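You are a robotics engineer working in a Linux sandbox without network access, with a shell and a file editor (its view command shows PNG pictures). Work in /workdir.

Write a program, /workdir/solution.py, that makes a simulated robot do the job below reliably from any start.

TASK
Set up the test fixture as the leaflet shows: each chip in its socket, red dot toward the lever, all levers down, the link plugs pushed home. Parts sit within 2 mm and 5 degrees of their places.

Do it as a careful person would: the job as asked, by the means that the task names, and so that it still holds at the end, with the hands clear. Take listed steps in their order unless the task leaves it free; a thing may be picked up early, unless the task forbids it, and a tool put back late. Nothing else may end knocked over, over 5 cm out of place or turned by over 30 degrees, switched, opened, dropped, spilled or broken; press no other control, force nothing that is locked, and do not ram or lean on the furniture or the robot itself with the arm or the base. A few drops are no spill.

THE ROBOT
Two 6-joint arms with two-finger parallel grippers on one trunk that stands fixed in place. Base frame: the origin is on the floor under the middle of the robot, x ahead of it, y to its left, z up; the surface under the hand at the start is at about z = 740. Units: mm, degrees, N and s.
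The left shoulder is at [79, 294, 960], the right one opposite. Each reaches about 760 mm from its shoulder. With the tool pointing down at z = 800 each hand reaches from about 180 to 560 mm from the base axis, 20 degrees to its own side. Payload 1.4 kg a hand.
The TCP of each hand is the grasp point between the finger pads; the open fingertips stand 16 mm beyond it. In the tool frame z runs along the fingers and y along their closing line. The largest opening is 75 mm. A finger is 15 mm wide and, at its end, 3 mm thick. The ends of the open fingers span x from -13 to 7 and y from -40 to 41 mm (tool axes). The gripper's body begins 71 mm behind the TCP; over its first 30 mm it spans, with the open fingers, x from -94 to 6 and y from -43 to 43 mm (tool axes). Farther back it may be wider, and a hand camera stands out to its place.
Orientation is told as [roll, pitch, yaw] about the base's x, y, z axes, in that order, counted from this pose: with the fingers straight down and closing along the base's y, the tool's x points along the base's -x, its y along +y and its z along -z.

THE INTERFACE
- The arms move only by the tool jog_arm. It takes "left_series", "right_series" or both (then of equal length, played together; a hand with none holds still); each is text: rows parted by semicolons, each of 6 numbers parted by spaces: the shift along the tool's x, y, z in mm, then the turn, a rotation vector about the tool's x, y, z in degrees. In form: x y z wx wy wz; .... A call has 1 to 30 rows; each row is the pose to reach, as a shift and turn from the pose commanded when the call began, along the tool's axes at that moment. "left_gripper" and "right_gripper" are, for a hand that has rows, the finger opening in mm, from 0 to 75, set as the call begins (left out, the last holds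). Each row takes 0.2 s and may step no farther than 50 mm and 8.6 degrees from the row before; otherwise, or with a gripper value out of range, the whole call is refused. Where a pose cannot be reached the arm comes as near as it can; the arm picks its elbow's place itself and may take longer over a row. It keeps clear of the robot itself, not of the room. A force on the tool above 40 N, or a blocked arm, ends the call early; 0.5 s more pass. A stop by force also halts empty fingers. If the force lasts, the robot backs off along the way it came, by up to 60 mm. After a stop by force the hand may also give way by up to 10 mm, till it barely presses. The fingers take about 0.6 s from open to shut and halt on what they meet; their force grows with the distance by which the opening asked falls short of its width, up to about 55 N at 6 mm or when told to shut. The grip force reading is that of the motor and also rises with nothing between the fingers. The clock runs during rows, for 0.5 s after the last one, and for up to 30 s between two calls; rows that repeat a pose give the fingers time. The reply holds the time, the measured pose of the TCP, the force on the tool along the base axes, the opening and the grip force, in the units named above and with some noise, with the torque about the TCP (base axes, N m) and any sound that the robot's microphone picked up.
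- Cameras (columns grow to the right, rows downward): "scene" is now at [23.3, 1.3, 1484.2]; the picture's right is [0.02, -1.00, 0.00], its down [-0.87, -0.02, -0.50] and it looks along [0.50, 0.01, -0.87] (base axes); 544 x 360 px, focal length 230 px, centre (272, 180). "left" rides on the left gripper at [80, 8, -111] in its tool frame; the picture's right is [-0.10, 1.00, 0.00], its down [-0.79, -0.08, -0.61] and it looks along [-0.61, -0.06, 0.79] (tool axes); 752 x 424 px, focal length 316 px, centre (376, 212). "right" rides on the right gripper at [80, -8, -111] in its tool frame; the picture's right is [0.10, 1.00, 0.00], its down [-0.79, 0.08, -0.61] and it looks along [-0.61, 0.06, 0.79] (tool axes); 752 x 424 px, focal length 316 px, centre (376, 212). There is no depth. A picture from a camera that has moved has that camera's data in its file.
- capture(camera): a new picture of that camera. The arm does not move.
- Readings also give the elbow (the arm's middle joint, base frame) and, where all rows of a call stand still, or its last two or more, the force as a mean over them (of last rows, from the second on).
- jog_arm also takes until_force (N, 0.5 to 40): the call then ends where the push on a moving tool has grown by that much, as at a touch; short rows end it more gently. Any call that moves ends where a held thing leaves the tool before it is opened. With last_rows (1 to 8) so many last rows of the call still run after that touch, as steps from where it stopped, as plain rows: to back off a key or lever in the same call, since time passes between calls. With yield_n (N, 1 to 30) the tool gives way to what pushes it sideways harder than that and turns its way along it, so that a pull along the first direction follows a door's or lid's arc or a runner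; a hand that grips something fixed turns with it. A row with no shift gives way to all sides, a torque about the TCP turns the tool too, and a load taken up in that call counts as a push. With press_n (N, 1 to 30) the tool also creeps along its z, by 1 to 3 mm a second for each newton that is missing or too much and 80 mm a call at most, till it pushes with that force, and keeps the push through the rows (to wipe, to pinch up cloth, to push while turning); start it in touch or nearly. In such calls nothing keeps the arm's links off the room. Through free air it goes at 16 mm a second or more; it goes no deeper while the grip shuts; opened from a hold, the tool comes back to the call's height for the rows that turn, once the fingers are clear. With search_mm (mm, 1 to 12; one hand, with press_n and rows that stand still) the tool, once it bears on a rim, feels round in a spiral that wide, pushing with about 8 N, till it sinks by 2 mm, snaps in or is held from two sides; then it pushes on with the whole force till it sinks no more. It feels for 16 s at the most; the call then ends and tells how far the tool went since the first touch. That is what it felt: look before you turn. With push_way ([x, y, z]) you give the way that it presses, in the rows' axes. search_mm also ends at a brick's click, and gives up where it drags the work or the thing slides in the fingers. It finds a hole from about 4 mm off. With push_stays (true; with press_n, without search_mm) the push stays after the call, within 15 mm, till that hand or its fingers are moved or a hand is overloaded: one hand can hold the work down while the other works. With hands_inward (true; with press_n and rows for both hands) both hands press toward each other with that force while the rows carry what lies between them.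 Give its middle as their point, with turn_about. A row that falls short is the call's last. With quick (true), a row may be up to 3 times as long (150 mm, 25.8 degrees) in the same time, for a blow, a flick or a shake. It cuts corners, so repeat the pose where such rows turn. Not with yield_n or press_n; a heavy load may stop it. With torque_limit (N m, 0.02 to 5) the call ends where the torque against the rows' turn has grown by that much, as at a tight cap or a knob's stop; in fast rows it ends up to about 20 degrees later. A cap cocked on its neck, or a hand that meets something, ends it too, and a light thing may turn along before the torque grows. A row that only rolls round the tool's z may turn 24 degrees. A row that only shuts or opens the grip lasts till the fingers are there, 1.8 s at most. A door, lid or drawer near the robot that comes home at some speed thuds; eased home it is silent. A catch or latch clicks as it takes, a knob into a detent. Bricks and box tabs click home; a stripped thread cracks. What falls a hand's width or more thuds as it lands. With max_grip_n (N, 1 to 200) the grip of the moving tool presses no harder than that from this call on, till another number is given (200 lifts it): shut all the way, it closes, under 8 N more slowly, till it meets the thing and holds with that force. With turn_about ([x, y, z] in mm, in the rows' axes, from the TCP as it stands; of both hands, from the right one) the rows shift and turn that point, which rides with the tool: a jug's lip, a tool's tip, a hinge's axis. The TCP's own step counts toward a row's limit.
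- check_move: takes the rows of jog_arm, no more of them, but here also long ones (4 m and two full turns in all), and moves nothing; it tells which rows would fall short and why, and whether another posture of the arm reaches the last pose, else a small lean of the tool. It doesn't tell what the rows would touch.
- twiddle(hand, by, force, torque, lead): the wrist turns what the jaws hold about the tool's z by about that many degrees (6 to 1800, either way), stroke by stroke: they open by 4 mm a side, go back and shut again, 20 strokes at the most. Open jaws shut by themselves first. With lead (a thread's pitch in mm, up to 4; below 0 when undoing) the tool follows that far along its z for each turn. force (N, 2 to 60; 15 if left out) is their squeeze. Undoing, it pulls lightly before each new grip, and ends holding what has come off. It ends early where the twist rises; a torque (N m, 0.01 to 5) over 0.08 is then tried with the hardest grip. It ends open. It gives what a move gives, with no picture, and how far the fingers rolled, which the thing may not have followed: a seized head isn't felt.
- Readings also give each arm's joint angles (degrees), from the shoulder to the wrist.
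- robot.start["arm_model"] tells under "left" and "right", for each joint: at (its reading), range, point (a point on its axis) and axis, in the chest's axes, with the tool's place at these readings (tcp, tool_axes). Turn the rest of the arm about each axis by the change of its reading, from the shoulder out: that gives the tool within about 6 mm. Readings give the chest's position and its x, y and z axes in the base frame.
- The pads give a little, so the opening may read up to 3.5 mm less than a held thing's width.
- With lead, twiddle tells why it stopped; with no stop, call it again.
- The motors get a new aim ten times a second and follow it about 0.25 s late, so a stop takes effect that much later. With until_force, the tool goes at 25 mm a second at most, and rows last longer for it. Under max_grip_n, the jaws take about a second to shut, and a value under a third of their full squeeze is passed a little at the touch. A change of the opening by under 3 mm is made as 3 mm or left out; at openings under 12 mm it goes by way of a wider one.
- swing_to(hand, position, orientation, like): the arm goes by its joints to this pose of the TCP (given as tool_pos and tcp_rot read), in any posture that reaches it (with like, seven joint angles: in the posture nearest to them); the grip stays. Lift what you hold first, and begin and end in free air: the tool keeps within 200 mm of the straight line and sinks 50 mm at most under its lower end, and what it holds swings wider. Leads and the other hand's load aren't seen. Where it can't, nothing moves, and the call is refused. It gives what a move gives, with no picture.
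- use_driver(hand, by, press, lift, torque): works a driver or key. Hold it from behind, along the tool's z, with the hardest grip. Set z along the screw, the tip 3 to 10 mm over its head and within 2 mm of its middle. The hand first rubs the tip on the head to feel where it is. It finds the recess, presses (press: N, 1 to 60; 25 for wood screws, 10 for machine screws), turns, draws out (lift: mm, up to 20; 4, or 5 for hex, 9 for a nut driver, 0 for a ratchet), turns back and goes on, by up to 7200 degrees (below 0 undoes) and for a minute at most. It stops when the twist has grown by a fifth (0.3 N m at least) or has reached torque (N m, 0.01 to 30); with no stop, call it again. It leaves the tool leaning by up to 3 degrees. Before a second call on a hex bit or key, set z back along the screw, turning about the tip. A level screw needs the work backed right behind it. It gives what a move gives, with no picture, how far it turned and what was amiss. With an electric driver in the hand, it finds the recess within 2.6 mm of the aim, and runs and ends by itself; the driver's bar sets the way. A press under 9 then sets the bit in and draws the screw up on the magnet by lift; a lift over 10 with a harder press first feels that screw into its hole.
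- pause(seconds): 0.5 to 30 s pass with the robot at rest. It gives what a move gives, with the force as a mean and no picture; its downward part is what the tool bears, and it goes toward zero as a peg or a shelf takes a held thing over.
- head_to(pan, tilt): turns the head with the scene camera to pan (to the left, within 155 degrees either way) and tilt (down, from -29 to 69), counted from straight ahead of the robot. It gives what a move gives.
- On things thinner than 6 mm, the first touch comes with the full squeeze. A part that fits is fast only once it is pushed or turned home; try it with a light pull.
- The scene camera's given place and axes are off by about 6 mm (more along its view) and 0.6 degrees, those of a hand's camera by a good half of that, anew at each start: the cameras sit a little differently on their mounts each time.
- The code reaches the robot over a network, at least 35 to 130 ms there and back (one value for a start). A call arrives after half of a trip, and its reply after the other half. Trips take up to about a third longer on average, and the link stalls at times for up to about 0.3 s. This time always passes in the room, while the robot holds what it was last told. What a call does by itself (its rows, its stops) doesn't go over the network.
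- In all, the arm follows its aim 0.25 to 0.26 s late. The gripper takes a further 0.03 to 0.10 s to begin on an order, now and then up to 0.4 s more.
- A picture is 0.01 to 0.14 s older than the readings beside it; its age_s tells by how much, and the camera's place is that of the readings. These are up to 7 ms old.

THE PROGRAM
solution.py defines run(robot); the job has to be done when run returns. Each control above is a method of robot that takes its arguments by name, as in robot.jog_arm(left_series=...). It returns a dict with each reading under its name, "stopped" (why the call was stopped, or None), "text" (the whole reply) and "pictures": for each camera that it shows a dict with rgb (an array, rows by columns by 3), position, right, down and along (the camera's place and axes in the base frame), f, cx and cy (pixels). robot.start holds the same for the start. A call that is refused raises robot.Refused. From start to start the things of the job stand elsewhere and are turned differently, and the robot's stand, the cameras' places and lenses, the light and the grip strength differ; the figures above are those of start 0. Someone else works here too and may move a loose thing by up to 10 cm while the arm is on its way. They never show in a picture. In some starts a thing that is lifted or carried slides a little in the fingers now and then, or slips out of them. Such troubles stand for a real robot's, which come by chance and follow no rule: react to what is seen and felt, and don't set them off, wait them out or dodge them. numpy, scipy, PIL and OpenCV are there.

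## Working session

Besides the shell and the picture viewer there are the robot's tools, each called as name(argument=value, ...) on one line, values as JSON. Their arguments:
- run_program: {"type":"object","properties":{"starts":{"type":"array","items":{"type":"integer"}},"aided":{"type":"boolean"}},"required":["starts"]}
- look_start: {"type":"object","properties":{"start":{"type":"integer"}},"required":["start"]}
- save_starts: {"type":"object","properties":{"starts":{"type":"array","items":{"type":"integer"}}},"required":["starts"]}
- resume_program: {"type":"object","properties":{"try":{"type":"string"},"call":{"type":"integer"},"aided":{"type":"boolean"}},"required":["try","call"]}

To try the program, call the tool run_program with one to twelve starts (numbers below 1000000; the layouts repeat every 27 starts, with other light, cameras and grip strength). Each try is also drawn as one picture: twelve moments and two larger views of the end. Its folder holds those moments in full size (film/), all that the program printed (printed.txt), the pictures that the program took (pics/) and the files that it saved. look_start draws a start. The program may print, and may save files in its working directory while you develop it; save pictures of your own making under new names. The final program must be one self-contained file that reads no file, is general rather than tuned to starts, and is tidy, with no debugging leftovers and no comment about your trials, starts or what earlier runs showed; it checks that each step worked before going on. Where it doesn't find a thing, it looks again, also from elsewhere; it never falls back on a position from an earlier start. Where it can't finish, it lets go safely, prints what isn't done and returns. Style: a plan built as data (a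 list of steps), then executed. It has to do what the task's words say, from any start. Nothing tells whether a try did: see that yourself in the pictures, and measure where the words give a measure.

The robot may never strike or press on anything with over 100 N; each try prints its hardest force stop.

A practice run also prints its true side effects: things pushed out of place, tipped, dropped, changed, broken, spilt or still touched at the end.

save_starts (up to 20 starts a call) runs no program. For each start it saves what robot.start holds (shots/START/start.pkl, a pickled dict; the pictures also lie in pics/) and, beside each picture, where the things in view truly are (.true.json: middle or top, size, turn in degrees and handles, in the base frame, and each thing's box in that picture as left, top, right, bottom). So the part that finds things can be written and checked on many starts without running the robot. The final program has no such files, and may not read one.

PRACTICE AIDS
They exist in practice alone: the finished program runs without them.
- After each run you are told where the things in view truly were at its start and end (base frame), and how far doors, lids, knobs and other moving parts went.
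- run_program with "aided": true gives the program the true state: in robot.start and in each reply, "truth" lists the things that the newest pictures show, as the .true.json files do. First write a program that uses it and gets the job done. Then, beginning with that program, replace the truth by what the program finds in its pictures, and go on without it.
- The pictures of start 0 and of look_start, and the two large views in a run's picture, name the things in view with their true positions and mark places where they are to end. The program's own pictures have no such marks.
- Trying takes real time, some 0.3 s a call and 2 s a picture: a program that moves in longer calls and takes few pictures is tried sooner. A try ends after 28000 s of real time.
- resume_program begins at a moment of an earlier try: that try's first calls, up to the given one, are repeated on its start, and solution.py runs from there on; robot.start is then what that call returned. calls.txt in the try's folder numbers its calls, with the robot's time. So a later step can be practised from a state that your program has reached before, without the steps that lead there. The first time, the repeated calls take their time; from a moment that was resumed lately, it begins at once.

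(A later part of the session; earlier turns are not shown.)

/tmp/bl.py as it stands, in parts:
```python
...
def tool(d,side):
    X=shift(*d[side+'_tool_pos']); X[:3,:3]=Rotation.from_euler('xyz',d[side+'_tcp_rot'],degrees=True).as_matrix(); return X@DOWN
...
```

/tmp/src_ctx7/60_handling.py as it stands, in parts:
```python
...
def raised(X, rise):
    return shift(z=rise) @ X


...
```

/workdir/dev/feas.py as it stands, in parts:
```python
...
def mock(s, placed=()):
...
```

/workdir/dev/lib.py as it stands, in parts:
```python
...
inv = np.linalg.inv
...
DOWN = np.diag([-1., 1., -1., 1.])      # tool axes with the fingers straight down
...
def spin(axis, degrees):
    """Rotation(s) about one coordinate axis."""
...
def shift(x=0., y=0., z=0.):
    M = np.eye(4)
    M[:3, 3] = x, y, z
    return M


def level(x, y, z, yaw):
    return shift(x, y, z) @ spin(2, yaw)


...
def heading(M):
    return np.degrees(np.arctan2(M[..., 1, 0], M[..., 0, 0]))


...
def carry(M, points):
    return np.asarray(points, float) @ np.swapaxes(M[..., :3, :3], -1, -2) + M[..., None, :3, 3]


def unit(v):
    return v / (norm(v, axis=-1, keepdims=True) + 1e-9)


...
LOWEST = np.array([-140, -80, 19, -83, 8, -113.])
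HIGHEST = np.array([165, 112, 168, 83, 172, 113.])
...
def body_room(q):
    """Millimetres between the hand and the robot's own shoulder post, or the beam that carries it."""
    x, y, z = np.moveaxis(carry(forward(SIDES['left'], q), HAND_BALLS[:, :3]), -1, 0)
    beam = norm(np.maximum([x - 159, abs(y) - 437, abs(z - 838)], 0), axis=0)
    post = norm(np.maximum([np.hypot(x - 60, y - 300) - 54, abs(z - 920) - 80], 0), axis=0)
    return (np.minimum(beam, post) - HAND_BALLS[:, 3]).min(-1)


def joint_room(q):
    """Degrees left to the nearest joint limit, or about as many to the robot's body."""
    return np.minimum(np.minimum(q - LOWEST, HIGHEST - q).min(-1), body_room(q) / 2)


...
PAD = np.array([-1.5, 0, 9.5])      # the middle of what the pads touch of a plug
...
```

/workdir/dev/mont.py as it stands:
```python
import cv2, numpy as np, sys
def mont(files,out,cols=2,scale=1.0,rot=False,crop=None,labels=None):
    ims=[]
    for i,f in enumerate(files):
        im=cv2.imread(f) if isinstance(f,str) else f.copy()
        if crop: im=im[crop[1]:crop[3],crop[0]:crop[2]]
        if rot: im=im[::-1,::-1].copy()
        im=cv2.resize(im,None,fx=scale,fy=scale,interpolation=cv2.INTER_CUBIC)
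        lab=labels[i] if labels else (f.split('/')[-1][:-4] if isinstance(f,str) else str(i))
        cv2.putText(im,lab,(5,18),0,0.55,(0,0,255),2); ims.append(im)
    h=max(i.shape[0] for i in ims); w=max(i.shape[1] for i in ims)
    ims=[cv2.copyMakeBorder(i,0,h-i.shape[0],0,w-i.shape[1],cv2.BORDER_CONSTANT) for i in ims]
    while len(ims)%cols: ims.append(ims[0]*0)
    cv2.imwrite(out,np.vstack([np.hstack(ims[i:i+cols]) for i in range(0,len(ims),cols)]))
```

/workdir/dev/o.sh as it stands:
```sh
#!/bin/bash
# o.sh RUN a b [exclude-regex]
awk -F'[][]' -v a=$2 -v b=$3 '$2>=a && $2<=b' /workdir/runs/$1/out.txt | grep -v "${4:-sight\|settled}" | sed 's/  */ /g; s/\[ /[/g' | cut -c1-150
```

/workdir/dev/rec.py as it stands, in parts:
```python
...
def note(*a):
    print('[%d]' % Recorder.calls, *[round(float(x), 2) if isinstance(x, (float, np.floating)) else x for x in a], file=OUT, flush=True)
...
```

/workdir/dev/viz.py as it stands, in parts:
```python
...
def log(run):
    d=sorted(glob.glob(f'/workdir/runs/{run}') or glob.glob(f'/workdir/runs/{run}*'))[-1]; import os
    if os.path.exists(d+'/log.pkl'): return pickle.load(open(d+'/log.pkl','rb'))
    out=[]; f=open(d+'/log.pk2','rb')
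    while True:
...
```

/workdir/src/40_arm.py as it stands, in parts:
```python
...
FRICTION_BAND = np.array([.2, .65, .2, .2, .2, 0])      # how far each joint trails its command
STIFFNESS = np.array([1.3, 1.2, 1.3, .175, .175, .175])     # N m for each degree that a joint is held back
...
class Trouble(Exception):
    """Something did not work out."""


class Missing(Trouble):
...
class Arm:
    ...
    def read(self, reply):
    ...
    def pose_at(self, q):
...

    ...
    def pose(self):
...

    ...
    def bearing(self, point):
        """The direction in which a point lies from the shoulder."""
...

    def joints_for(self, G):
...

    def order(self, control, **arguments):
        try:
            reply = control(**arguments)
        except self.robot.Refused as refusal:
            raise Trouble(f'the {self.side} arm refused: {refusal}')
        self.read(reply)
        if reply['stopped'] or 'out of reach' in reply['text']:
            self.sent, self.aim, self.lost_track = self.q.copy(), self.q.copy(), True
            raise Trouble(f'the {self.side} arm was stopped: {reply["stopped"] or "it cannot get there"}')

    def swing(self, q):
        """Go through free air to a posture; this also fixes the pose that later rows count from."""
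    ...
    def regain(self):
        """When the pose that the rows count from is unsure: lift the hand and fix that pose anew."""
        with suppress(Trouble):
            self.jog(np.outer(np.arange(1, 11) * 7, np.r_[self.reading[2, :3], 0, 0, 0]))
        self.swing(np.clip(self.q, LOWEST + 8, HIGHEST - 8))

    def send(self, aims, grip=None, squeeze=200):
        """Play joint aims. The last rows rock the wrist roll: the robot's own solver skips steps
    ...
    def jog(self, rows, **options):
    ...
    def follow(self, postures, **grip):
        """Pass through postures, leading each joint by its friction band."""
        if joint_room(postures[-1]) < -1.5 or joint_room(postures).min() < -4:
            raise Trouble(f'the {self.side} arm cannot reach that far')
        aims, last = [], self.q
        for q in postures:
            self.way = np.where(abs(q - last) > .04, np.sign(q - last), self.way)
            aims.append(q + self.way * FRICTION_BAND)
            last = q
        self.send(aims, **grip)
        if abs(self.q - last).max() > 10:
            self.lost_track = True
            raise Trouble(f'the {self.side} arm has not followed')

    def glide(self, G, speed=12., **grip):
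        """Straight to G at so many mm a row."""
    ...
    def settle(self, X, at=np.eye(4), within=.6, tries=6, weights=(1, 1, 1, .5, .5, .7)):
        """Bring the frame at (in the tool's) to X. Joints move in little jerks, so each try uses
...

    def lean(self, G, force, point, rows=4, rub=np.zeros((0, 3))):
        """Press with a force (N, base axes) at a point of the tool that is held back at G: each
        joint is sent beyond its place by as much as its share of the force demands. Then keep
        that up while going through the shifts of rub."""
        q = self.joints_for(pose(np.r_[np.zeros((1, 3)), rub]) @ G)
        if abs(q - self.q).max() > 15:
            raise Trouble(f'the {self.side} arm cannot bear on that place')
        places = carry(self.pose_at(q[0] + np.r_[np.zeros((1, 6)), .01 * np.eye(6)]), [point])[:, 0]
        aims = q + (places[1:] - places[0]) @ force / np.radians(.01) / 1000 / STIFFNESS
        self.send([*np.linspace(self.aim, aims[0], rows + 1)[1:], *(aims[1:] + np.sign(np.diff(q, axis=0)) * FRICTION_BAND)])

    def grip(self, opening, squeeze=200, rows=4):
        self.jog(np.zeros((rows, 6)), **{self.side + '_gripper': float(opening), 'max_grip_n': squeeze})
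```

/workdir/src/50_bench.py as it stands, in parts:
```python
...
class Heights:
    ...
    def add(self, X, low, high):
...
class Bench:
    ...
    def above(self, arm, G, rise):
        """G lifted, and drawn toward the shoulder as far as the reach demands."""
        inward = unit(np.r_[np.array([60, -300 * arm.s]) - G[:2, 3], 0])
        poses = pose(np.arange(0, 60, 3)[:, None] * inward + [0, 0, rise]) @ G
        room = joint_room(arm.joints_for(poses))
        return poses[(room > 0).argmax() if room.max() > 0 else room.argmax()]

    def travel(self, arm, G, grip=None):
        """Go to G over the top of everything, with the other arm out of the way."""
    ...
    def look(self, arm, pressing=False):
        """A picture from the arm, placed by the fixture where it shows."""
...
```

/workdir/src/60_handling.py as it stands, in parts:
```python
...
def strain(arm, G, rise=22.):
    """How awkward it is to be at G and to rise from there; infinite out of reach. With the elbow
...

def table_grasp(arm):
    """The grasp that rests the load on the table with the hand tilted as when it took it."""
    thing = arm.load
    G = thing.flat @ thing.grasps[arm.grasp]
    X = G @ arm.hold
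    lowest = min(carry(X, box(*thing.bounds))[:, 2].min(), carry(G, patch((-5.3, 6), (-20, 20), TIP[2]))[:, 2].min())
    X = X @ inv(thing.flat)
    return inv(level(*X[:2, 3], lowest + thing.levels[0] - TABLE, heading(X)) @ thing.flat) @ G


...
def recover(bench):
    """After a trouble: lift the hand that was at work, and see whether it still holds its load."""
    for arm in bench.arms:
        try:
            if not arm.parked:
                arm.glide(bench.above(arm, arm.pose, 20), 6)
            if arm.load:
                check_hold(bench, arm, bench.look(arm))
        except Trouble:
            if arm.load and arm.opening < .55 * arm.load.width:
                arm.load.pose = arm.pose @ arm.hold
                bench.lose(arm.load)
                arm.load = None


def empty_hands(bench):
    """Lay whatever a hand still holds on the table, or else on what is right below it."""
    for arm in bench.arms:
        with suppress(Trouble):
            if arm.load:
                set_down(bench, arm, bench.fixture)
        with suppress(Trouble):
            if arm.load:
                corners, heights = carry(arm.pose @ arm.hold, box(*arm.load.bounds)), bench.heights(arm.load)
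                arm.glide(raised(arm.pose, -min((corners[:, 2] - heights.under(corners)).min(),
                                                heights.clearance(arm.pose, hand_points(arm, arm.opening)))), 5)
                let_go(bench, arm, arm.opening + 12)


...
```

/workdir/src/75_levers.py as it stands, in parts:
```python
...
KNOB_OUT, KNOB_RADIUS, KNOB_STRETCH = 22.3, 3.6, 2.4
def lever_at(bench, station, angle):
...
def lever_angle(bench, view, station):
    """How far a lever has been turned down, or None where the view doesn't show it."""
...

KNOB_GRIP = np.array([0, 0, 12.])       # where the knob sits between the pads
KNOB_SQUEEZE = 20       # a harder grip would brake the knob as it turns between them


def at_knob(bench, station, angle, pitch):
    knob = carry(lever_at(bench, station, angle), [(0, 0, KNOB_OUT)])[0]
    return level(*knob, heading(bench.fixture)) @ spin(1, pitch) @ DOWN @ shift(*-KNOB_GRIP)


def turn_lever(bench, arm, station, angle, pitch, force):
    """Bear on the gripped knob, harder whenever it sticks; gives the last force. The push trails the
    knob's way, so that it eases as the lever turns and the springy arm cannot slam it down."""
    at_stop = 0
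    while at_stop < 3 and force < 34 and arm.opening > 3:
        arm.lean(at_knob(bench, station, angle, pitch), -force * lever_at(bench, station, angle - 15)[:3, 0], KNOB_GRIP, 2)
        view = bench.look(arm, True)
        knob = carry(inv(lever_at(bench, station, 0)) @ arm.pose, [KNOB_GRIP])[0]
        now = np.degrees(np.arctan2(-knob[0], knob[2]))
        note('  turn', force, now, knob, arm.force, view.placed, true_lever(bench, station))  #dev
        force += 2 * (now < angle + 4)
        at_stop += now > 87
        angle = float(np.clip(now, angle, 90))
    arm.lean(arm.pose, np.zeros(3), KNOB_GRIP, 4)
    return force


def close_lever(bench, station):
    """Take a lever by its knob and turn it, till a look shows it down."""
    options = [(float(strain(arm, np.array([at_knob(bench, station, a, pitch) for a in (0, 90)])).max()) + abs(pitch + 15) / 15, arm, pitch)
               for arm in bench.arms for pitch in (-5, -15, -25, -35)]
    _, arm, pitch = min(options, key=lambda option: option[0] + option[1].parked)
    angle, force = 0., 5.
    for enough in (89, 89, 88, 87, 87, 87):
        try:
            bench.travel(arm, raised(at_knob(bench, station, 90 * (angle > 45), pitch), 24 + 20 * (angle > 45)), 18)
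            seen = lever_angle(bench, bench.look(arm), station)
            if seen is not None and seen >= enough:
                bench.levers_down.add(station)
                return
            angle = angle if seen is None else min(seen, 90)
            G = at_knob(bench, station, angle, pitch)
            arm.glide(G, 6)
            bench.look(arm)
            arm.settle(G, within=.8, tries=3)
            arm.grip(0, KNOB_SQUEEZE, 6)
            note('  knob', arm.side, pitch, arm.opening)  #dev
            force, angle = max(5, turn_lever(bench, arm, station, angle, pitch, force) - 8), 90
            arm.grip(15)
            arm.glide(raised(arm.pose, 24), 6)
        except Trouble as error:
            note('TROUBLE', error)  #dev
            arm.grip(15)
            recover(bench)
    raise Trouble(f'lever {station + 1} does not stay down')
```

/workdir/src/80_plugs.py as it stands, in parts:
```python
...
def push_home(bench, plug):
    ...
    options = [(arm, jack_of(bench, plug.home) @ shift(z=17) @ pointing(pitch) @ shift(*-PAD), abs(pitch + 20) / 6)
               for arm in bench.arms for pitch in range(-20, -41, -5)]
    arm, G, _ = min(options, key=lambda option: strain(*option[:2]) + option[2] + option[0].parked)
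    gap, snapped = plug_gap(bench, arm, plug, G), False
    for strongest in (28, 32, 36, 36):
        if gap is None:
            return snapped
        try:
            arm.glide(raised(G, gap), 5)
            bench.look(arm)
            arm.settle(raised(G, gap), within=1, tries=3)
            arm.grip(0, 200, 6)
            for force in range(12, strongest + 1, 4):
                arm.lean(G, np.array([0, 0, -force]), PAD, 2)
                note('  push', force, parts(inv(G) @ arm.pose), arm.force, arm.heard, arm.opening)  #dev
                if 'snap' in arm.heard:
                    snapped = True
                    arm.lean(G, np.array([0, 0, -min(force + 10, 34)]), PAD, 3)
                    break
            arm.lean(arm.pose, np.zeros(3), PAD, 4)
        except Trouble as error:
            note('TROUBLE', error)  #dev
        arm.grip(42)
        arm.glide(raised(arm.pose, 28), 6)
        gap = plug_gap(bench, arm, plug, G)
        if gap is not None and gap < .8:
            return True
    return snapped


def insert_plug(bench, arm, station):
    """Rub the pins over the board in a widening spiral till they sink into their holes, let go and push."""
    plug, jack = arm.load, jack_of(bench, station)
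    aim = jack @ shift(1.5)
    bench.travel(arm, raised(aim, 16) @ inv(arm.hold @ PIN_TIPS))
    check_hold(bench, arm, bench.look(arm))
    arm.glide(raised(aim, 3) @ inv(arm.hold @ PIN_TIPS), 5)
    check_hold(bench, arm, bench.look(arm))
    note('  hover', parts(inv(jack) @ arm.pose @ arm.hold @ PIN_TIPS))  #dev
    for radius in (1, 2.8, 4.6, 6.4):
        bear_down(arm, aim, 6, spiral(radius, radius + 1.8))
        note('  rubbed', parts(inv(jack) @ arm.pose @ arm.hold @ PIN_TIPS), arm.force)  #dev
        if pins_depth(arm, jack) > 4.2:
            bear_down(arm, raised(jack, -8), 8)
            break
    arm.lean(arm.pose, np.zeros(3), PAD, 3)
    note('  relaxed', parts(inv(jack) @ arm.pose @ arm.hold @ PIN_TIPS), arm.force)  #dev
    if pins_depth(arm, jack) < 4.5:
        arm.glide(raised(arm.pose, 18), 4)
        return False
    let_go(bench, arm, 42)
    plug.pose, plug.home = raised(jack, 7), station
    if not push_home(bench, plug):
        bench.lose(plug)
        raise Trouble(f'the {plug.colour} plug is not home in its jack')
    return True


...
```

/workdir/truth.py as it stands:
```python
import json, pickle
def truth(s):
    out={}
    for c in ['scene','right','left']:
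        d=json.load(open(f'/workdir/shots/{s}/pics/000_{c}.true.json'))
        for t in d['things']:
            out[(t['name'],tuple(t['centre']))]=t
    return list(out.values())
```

```bash
cd /workdir && python3 - <<'E'
import re
p='src/40_arm.py'; s=open(p).read()
s=s.replace('''    def order(self, control, **arguments):
        try:
            reply = control(**arguments)
        except self.robot.Refused as refusal:
            raise Trouble(f'the {self.side} arm refused: {refusal}')
        self.read(reply)
        if reply['stopped'] or 'out of reach' in reply['text']:
            self.sent, self.aim, self.lost_track = self.q.copy(), self.q.copy(), True
''','''    def order(self, control, **arguments):
        tension = self.sent - self.q
        try:
            reply = control(**arguments)
        except self.robot.Refused as refusal:
            raise Trouble(f'the {self.side} arm refused: {refusal}')
        self.read(reply)
        if reply['stopped'] or 'out of reach' in reply['text']:
            self.sent = self.aim = self.q + (0 if reply['stopped'] else tension)
            self.lost_track = True
''')
s=s.replace('''        """When the pose that the rows count from is unsure: lift the hand and fix that pose anew."""
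        with suppress(Trouble):
            self.jog(np.outer(np.arange(1, 11) * 7, np.r_[self.reading[2, :3], 0, 0, 0]))
''','''        """When the pose that the rows count from is unsure: lift the hand, away from the body
        if that is near, and fix that pose anew."""
        way = spin(2, self.bearing(self.reading[:3, 3]))[:3, :3] @ [body_room(self.q) < 20, 0, 1]
        with suppress(Trouble):
            self.jog(np.outer(np.arange(1, 11) * 7, np.r_[way @ self.reading[:3, :3], 0, 0, 0]))
''')
s=s.replace('''        if joint_room(postures[-1]) < -1.5 or joint_room(postures).min() < -4:
''','''        room = joint_room(postures) - min(joint_room(self.q), 0)
        if room[-1] < -1.5 or room.min() < -4:
''')
a=s.index('    def lean(self'); b=s.index('    def grip(self')
s=s[:a]+'''    def give(self, q, force, point):
        """How far each joint gives under its share of a force (N, base axes) at a point of the tool."""
        places = carry(self.pose_at(q + np.r_[np.zeros((1, 6)), .01 * np.eye(6)]), [point])[:, 0]
        return (places[1:] - places[0]) @ force / np.radians(.01) / 1000 / STIFFNESS

    def lean(self, G, force, point, rows=4, rub=np.zeros((0, 3))):
        """Press at a point of the tool that is held back at G, by sending the joints beyond their
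        places. Then keep that up while going through the shifts of rub."""
        q = self.joints_for(pose(np.r_[np.zeros((1, 3)), rub]) @ G)
        aims = q + self.give(q[0], force, point)
        if abs(q - self.q).max() > 15 or body_room(aims).min() < -18:
            raise Trouble(f'the {self.side} arm cannot bear on that place')
        self.send([*np.linspace(self.aim, aims[0], rows + 1)[1:], *(aims[1:] + np.sign(np.diff(q, axis=0)) * FRICTION_BAND)])

    def relax(self, rows=4):
        self.send([*np.linspace(self.aim, self.q, rows + 1)[1:]])

'''+s[b:]
open(p,'w').write(s)

p='src/50_bench.py'; s=open(p).read()
s=s.replace('''        """G lifted, and drawn toward the shoulder as far as the reach demands."""
        inward = unit(np.r_[np.array([60, -300 * arm.s]) - G[:2, 3], 0])
        poses = pose(np.arange(0, 60, 3)[:, None] * inward + [0, 0, rise]) @ G
''','''        """G lifted, and drawn toward the shoulder or away from it as far as the reach demands."""
        inward = unit(np.r_[np.array([60, -300 * arm.s]) - G[:2, 3], 0])
        poses = pose(np.outer(sorted(range(-57, 60, 3), key=abs), inward) + [0, 0, rise]) @ G
''')
open(p,'w').write(s)

p='src/60_handling.py'; s=open(p).read()
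s=s.replace('''def table_grasp(arm):''','''def let_off(bench, arm, opening):
    """Leave a fixed thing: the arm is eased first, or it would spring away as the fingers open."""
    with suppress(Trouble):
        arm.relax()
    with suppress(Trouble):
        arm.grip(opening)
        arm.glide(bench.above(arm, arm.pose, 26), 6)


def table_grasp(arm):''')
s=s.replace('''            if not arm.parked:
                arm.glide(bench.above(arm, arm.pose, 20), 6)
''','''            if not arm.parked:
                arm.relax()
                arm.glide(bench.above(arm, arm.pose, 20), 6)
''')
open(p,'w').write(s)

p='src/75_levers.py'; s=open(p).read()
a=s.index('KNOB_GRIP = ')
s=s[:a]+'''KNOB_GRIP = np.array([0, 0, 12.])       # where the knob sits between the pads
KNOB_SQUEEZE = 16       # a harder grip would brake the knob as it turns between them


def at_knob(bench, station, angle, pitch):
    """The grasp of a knob. A hand that leans over the socket comes upright as the lever goes down."""
    knob = carry(lever_at(bench, station, angle), [(0, 0, KNOB_OUT)])[0]
    return level(*knob, heading(bench.fixture)) @ spin(1, min(pitch, pitch * (1 - angle / 90))) @ DOWN @ shift(*-KNOB_GRIP)


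def knob_pull(bench, station, angle):
    """This direction trails the knob's way, so that the pull eases as the lever turns and the springy arm cannot slam it down."""
    return -lever_at(bench, station, angle - 15)[:3, 0]


def lever_cost(bench, station, angle, force, arm, pitch):
    """How ill an arm and a pitch suit a lever: by the reach, the nearness of the body and the load on the wrist."""
    angles = np.linspace(angle, 90, 4)
    poses = np.array([at_knob(bench, station, a, pitch) for a in angles])
    postures = arm.joints_for(poses)
    give = np.array([arm.give(q, force * knob_pull(bench, station, a), KNOB_GRIP) for q, a in zip(postures, angles)])
    return (strain(arm, poses).max() + abs(pitch + 15) / 15 + arm.parked
            + max(0, -body_room(postures + give).min()) / 4 + max(0, abs(give[0]).max() - 24) / 2)


def turn_lever(bench, arm, station, angle, pitch, force):
    """Bear on the gripped knob, harder whenever it sticks; gives the last angle and force."""
    at_stop = 0
    with suppress(Trouble):
        while at_stop < 3 and force < 34 and arm.opening > 3:
            arm.lean(at_knob(bench, station, angle, pitch), force * knob_pull(bench, station, angle), KNOB_GRIP, 2)
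            view = bench.look(arm, True)
            knob = carry(inv(lever_at(bench, station, 0)) @ arm.pose, [KNOB_GRIP])[0]
            now = np.degrees(np.arctan2(-knob[0], knob[2]))
            note('  turn', force, now, knob, arm.force, view.placed)  #dev
            force += 2 * (now < angle + 4)
            at_stop += now > 87
            angle = float(np.clip(now, angle, 90))
    return angle, force


def close_lever(bench, station):
    """Take a lever by its knob and turn it, till a look shows it down."""
    angle, force = 0., 5.
    for enough in (89, 89, 88, 87, 87, 86, 86, 86):
        if angle < 85:
            arm, pitch = min(((arm, pitch) for arm in bench.arms for pitch in range(15, -46, -10)),
                             key=lambda option: lever_cost(bench, station, angle, max(force, 18), *option))
        try:
            bench.travel(arm, raised(at_knob(bench, station, angle, pitch), 24 + 20 * angle / 90), 18)
            seen = lever_angle(bench, bench.look(arm), station)
            if seen is not None and seen >= enough:
                bench.levers_down.add(station)
                return
            angle = angle if seen is None else np.clip(seen, 0, 90)
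            G = at_knob(bench, station, angle, pitch)
            arm.glide(G, 6)
            bench.look(arm)
            arm.settle(G, within=.8, tries=3)
            arm.grip(0, KNOB_SQUEEZE, 6)
            note('  knob', arm.side, pitch, arm.opening)  #dev
            angle, force = turn_lever(bench, arm, station, angle, pitch, max(5, force - 8))
        except Trouble as error:
            note('TROUBLE', error)  #dev
            pass  #dev
        let_off(bench, arm, 15)
    raise Trouble(f'lever {station + 1} does not stay down')
'''
s=s.replace('''        try:
            bench.travel(arm, raised(at_knob''','''        with suppress(Trouble):
            bench.travel(arm, raised(at_knob''').replace('''        except Trouble as error:
            note('TROUBLE', error)  #dev
            pass  #dev
''','')
open(p,'w').write(s)

p='src/80_plugs.py'; s=open(p).read()
s=s.replace('''        try:
            arm.glide(raised(G, gap), 5)''','''        with suppress(Trouble):
            arm.glide(raised(G, gap), 5)''')
s=s.replace('''            arm.lean(arm.pose, np.zeros(3), PAD, 4)
        except Trouble as error:
            note('TROUBLE', error)  #dev
        arm.grip(42)
        arm.glide(raised(arm.pose, 28), 6)
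''','''        let_off(bench, arm, 42)
''')
s=s.replace("    arm.lean(arm.pose, np.zeros(3), PAD, 3)\n","    arm.relax(3)\n")
open(p,'w').write(s)

p='src/40_arm.py'; s=open(p).read()
s=s.replace('''    """Something did not work out."""
''','''    """Something did not work out."""
    def __init__(self, text): super().__init__(text); note('TROUBLE', text)  #dev
''')
open(p,'w').write(s)
p='src/60_handling.py'; s=open(p).read()
s=s.replace("            note('TROUBLE', error)  #dev\n","")
open(p,'w').write(s)
E
sed -i 's/> 1150/> 1500/' dev/rec.py; cat build.py; python3 build.py; dev/o.sh 026_start102 676 700; python3 dev/jl.py 026_start102 682 690 | cut -c1-260
```

```text
import sys, glob, re
arg = sys.argv[1] if len(sys.argv) > 1 else None
src = ''.join(open(f).read() for f in sorted(glob.glob('/workdir/src/*.py')))
if arg == 'final':
    out = ''.join(l for l in src.splitlines(True) if not l.rstrip().endswith('#dev'))
else:
    out = src + '\n' + open('/workdir/dev/rec.py').read() + '\n' + (open(arg).read() if arg else '') + '\nrun = recorded(run)\n'
open('/workdir/solution.py', 'w').write(out)
open('/workdir/dev/lib.py', 'w').write(src + '\nnp.set_printoptions(precision=2, suppress=True, linewidth=200)\ndef note(*a): pass\ndef keep(*a): pass\n')
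compile(out, 'solution.py', 'exec'); print('built', len(out.splitlines()), 'lines')
built 1879 lines
[676] relaxed [1.35 0.5 -9.6 -0.5 -0.03 0.09] [1.5 -0.3 0.1]
[680] gap 0.87 45 [-0.04 0.36 -1.07 -0.28 -0.13 -0.02] True
[687] push 12 [3.54 -0.43 2.52 0.25 0.48 -0.06] [-1.4 0.7 12.9] None 29.2
[688] TROUBLE the left arm was stopped: stopped in row 3 (left hand): the force on the tool passed its limit at 40 N (the readings are from after the 
[694] gap 0.96 50 [0.12 0.04 -0.21 -0.03 0.29 0.04] True
[694] STEP yellow plug home in jack C
[698] plug yellow 0.91 64 [634.64 -233.42 747.1 ] 110.09
683 l 4 cmd [21.82 60.65 56.98 43.75 99.44 21.54] lag [-0.08  0.65 -0.32  0.15 -0.06 -0.36] pos [559.4, 111.8, 791.3] F [-1.3, 1.3, 0.0] 
684 l 4 cmd [21.82 59.23 56.98 43.75 99.77 21.68] lag [-0.08 -0.77 -0.42  0.25  0.27 -0.52] pos [559.7, 111.4, 792.1] F [3.7, -1.3, -0.7] 
685 l 4 cmd [21.82 59.   56.98 43.75 99.88 21.59] lag [-0.08 -0.9   0.18 -0.25  0.28 -0.41] pos [561.0, 111.2, 794.9] F [2.6, -2.0, -0.8] 
686 l 6 cmd [21.82 59.   56.98 43.75 99.88 21.59] lag [-0.08 -0.9   0.18 -0.35  0.28 -0.41] pos [560.9, 111.1, 794.9] F [-0.1, -0.2, -0.4] 
687 l 6 cmd [22.01 65.54 58.99 48.73 99.15 21.54] lag [ 0.01  5.24  2.29  4.33 -0.45 -0.46] pos [558.6, 111.0, 791.6] F [-1.4, 0.7, 12.9] 
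688 l 4 cmd [22.02 67.33 59.93 50.1  98.87 21.54] lag [ 0.02  6.43  3.73  5.9  -0.83 -0.56] pos [560.0, 110.3, 789.3] F [0.4, 0.0, 1.3] stopped in row 3 (left hand): the force on the tool passed its limit at 40 N (the readings are from after the stop); the com
689 l 4 cmd [22.  60.9 56.2 44.2 99.7 22.1] lag [ 0.   0.  -0.3  0.1  0.1 -0. ] pos [558.9, 111.0, 788.0] F [3.0, -0.4, 0.1] 
690 l 7 cmd [21.74 58.25 53.61 49.01 99.81 21.73] lag [-0.06 -1.05 -0.39 -0.19  0.11 -0.27] pos [555.8, 114.1, 811.5] F [2.7, -1.2, -1.7] 
```

```bash
cd /workdir && dev/o.sh 026_start105 880 905;  dev/o.sh 026_start99 730 760; grep -h "push " runs/026_start*/out.txt | grep -i snap | awk '{print $3}' | sort -n | uniq -c
```

```text
[881] again 0.81 55 [0. -0.19 -0.19 0.01 0. -1.63] [317.36 177.79 746.31] True
[883] again 0.74 50 [0.05 -0.02 -0.16 0.01 0. -0.09] [317.39 177.84 746.34] True
[886] gripped 29.2 16
[888] hold 0.7 35 [-0.26 0.3 0.02 -0.03 0. 0.15] 29.2 pad [-2.73 -0.3 15.71] 59.95
[889] TROUBLE the left arm was stopped: stopped in row 14 (left hand): the held thing left the tool; the commanded pose is now the measured one
[895] plug red 0.73 52 [334.37 206.03 745.47] -19.95
[895] plug yellow 0.8 48 [370.14 -75.27 745.99] -7.57
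[897] plug red 0.79 56 [334.4 205.34 744.46] -18.6
[899] plug red 0.83 58 [334.84 206.48 744.23] -17.06
[899] route red 8.37 left 90 [334.84 206.48 744.23] -17.06
[901] again 0.82 58 [-0. -0.6 -1.16 0. 0.01 0.25] [334.66 205.91 745.34] False
[903] again 0.82 58 [-0.08 0.04 -1.19 0.01 0.02 -0.03] [334.59 205.96 745.31] False
[732] again 0.84 37 [1.36 -0.96 -0.17 0. -0.03 0.82] [614.46 -5. 746.33] True
[734] again 0.89 40 [-0.28 -0.02 -0.11 0.01 -0.03 0.53] [614.6 -4.76 746.39] True
[740] TROUBLE the right arm was stopped: stopped in row 1 (right hand): the held thing left the tool; the commanded pose is now the measured one
[741] route yellow 49.38 right 337 [614.6 -4.76 746.39] -125.58
[745] again 0.0 0 [-0. 0. 0. 0. 0. -0.] [614.6 -4.76 746.5 ] True
[745] again 0.0 0 [-0. 0. 0. -0. -0. -0.] [614.6 -4.76 746.5 ] True
[745] again 0.0 0 [-0. 0. 0. 0. 0. -0.] [614.6 -4.76 746.5 ] True
[745] TROUBLE the yellow plug is not where it was
[749] plug blue 0.23 15 [829.15 -6. 746.92] -120.36
[749] plug white 0.48 34 [842.37 102.47 746.58] 20.22
[749] plug yellow 0.45 18 [548.89 46.38 785.73] 2.81
[749] plug blue 0.39 27 [554.58 8.54 785.97] -1.91
[749] plug white 0.5 27 [673.97 -60.32 785.56] 170.0
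[752] plug yellow 0.84 64 [617.46 -147.3 745.76] 42.28
[752] plug white 0.47 27 [747.98 183.92 746.13] 167.78
[756] plug yellow 0.82 56 [617.77 -147.35 744.24] 42.74
[759] plug yellow 1.0 71 [617.58 -146.9 745.45] 42.66
[759] route yellow 8.55 right 228 [617.58 -146.9 745.45] 42.66
     24 12
     11 16
```

```bash
cd /workdir
python3 - <<'E'
import sys; sys.path.insert(0,'/workdir/dev'); sys.path.insert(0,'/workdir')
from viz import *
for l in log('026_start102'):
    if l[1]=='call' and 668<=l[0]<=690 and l[4].get('heard'): print(l[0], l[4].get('heard'))
from feas import *
for s in (25,1,24,6,12,18):
    b=mock(s); line=''
    for k in range(6):
        for angle,force in ((0,18),(0,25),(60,25)):
            c,a,p=min(((lever_cost(b,k,angle,force,arm,pitch),arm.side[0],pitch) for arm in b.arms for pitch in range(15,-46,-10)))
            line+=' %s%d:%.1f'%(a,p,c)
        line+=' |'
    print(s,line)
E
```

```text
688 snap
25  l-5:11.3 l15:16.6 l15:11.5 | l15:3.6 l15:12.5 l15:3.9 | l-15:1.6 l-15:4.2 l-5:2.1 | l-15:1.4 l-15:1.4 l-15:1.4 | l-15:1.4 l-15:1.4 l-15:1.4 | l-15:1.4 l-15:1.4 l-15:1.4 |
1  l-15:1.4 l-25:4.9 l-5:2.1 | l-15:1.4 l-25:4.2 l-15:2.0 | l-15:1.4 r-25:2.2 l-15:1.4 | l-15:1.5 r-25:2.1 l-15:1.5 | r-15:1.5 l-25:2.1 r-15:1.4 | r-15:1.4 l-25:2.3 r-15:1.5 |
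24  l-15:1.7 l-25:5.9 l-5:2.1 | l-15:1.5 l-25:5.5 l-5:2.1 | l-15:1.4 l-25:4.9 l-5:2.1 | l-15:1.4 l-25:4.2 l-15:2.0 | l-15:1.4 r-25:2.2 l-15:1.4 | l-15:1.5 r-25:2.1 l-15:1.5 |
6  l-15:1.4 l-25:4.9 l-5:2.1 | l-15:1.4 l-25:4.2 l-15:2.0 | l-15:1.4 r-25:2.2 l-15:1.4 | l-15:1.5 r-25:2.1 l-15:1.5 | r-15:1.5 l-25:2.1 r-15:1.4 | r-15:1.4 l-25:2.3 r-15:1.5 |
12  l-15:1.4 l-25:4.2 l-15:2.0 | l-15:1.4 r-25:2.2 l-15:1.4 | l-15:1.5 r-25:2.1 l-15:1.5 | r-15:1.5 l-25:2.1 r-15:1.4 | r-15:1.4 l-25:2.3 r-15:1.5 | r-15:1.4 r-25:4.4 r-15:2.2 |
18  l-15:1.4 l-25:4.9 l-5:2.1 | l-15:1.4 l-25:4.2 l-15:2.0 | l-15:1.4 r-25:2.2 l-15:1.4 | l-15:1.5 r-25:2.1 l-15:1.5 | r-15:1.5 l-25:2.1 r-15:1.4 | r-15:1.4 l-25:2.3 r-15:1.5 |
```

```bash
cd /workdir && python3 - <<'E'
import sys; sys.path.insert(0,'/workdir/dev'); sys.path.insert(0,'/workdir')
from feas import *
b=mock(25); arm=b.arms[0]
for k in (0,1):
  for pitch in (25,15,5,-5,-15):
    line=''
    for a in (0,30,60,75,90):
        knob = carry(lever_at(b, k, a), [(0, 0, KNOB_OUT)])[0]
        G=level(*knob, heading(b.fixture)) @ spin(1, pitch) @ DOWN @ shift(*-KNOB_GRIP)
        q=arm.joints_for(G); g=arm.give(q,18*knob_pull(b,k,a),KNOB_GRIP)
        line+=' | a%d body %.0f/%.0f lim %.0f lag %.0f'%(a,body_room(q),body_room(q+g),np.minimum(q+g-LOWEST,HIGHEST-q-g).min(),abs(g).max())
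    print(k,pitch,line)
print(b.fixture)
E
```

```text
0 25  | a0 body 81/11 lim -0 lag 24 | a30 body 73/-5 lim 9 lag 16 | a60 body 66/30 lim 24 lag 4 | a75 body 64/47 lim 31 lag 4 | a90 body 63/58 lim 39 lag 8
0 15  | a0 body 75/-8 lim 8 lag 25 | a30 body 67/-23 lim 16 lag 19 | a60 body 59/10 lim 29 lag 8 | a75 body 57/25 lim 37 lag 4 | a90 body 56/45 lim 40 lag 4
0 5  | a0 body 68/-28 lim 18 lag 25 | a30 body 60/-39 lim 23 lag 21 | a60 body 52/-11 lim 29 lag 12 | a75 body 49/2 lim 29 lag 6 | a90 body 48/23 lim 30 lag 3
0 -5  | a0 body 53/-34 lim 26 lag 24 | a30 body 44/-27 lim 22 lag 22 | a60 body 39/-31 lim 20 lag 15 | a75 body 34/-20 lim 20 lag 10 | a90 body 29/-1 lim 20 lag 4
0 -15  | a0 body 35/-24 lim 18 lag 22 | a30 body 29/-43 lim 14 lag 23 | a60 body 19/-51 lim 11 lag 18 | a75 body 13/-43 lim 11 lag 13 | a90 body 8/-25 lim 11 lag 8
1 25  | a0 body 116/39 lim -0 lag 22 | a30 body 108/30 lim 9 lag 15 | a60 body 101/63 lim 23 lag 4 | a75 body 99/80 lim 30 lag 4 | a90 body 98/86 lim 37 lag 8
1 15  | a0 body 110/21 lim 9 lag 23 | a30 body 101/12 lim 16 lag 18 | a60 body 94/44 lim 28 lag 8 | a75 body 92/59 lim 35 lag 4 | a90 body 90/69 lim 43 lag 4
1 5  | a0 body 99/6 lim 18 lag 23 | a30 body 91/-4 lim 23 lag 19 | a60 body 81/23 lim 34 lag 11 | a75 body 76/36 lim 35 lag 6 | a90 body 72/49 lim 36 lag 4
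1 -5  | a0 body 79/1 lim 29 lag 22 | a30 body 71/-10 lim 29 lag 20 | a60 body 61/2 lim 27 lag 14 | a75 body 56/14 lim 26 lag 9 | a90 body 52/28 lim 27 lag 4
1 -15  | a0 body 57/9 lim 24 lag 20 | a30 body 49/-15 lim 21 lag 20 | a60 body 40/-17 lim 19 lag 15 | a75 body 35/-7 lim 18 lag 11 | a90 body 31/5 lim 19 lag 7
[[  0.71  -0.71   0.   410.14]
 [  0.71   0.71   0.   311.05]
 [  0.     0.     1.   773.6 ]
 [  0.     0.     0.     1.  ]]
```

```bash
cd /workdir && python3 - <<'E'
p='src/75_levers.py'; s=open(p).read()
s=s.replace("min(pitch, pitch * (1 - angle / 90))","min(pitch, 50 - angle / 2)").replace("range(15, -46, -10)","range(20, -46, -5)")
open(p,'w').write(s)
E
python3 build.py; python3 - <<'E'
import sys,time; sys.path.insert(0,'/workdir/dev'); sys.path.insert(0,'/workdir')
from feas import *
for s in (25,1,24):
    b=mock(s); line=''
    for k in range(6):
        for angle,force in ((0,18),(0,25),(60,25)):
            t=time.time()
            c,a,p=min(((lever_cost(b,k,angle,force,arm,pitch),arm.side[0],pitch) for arm in b.arms for pitch in range(20,-46,-5)))
            line+=' %s%d:%.1f'%(a,p,c)
        line+=' |'
    print(s,line,time.time()-t)
E
```

```text
built 1879 lines
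25  l20:7.6 l15:12.3 l20:4.1 | l10:3.2 l20:7.8 l5:3.1 | l-15:1.6 l-15:4.2 l-10:1.9 | l-15:1.4 l-15:1.4 l-15:1.4 | l-15:1.4 l-15:1.4 l-15:1.4 | l-15:1.4 l-15:1.4 l-15:1.4 | 0.07990145683288574
1  l-15:1.4 l-30:4.8 l-10:2.0 | l-15:1.4 l-30:3.7 l-10:1.8 | l-15:1.4 r-25:2.2 l-15:1.4 | l-15:1.5 r-25:2.1 l-15:1.5 | r-15:1.5 l-25:2.1 r-15:1.4 | r-15:1.4 l-25:2.3 r-15:1.5 | 0.08438420295715332
24  l-15:1.7 l-25:5.9 l-5:2.1 | l-15:1.5 l-25:5.5 l-5:2.1 | l-15:1.4 l-30:4.8 l-10:2.0 | l-15:1.4 l-30:3.7 l-10:1.8 | l-15:1.4 r-25:2.2 l-15:1.4 | l-15:1.5 r-25:2.1 l-15:1.5 | 0.08305788040161133
```

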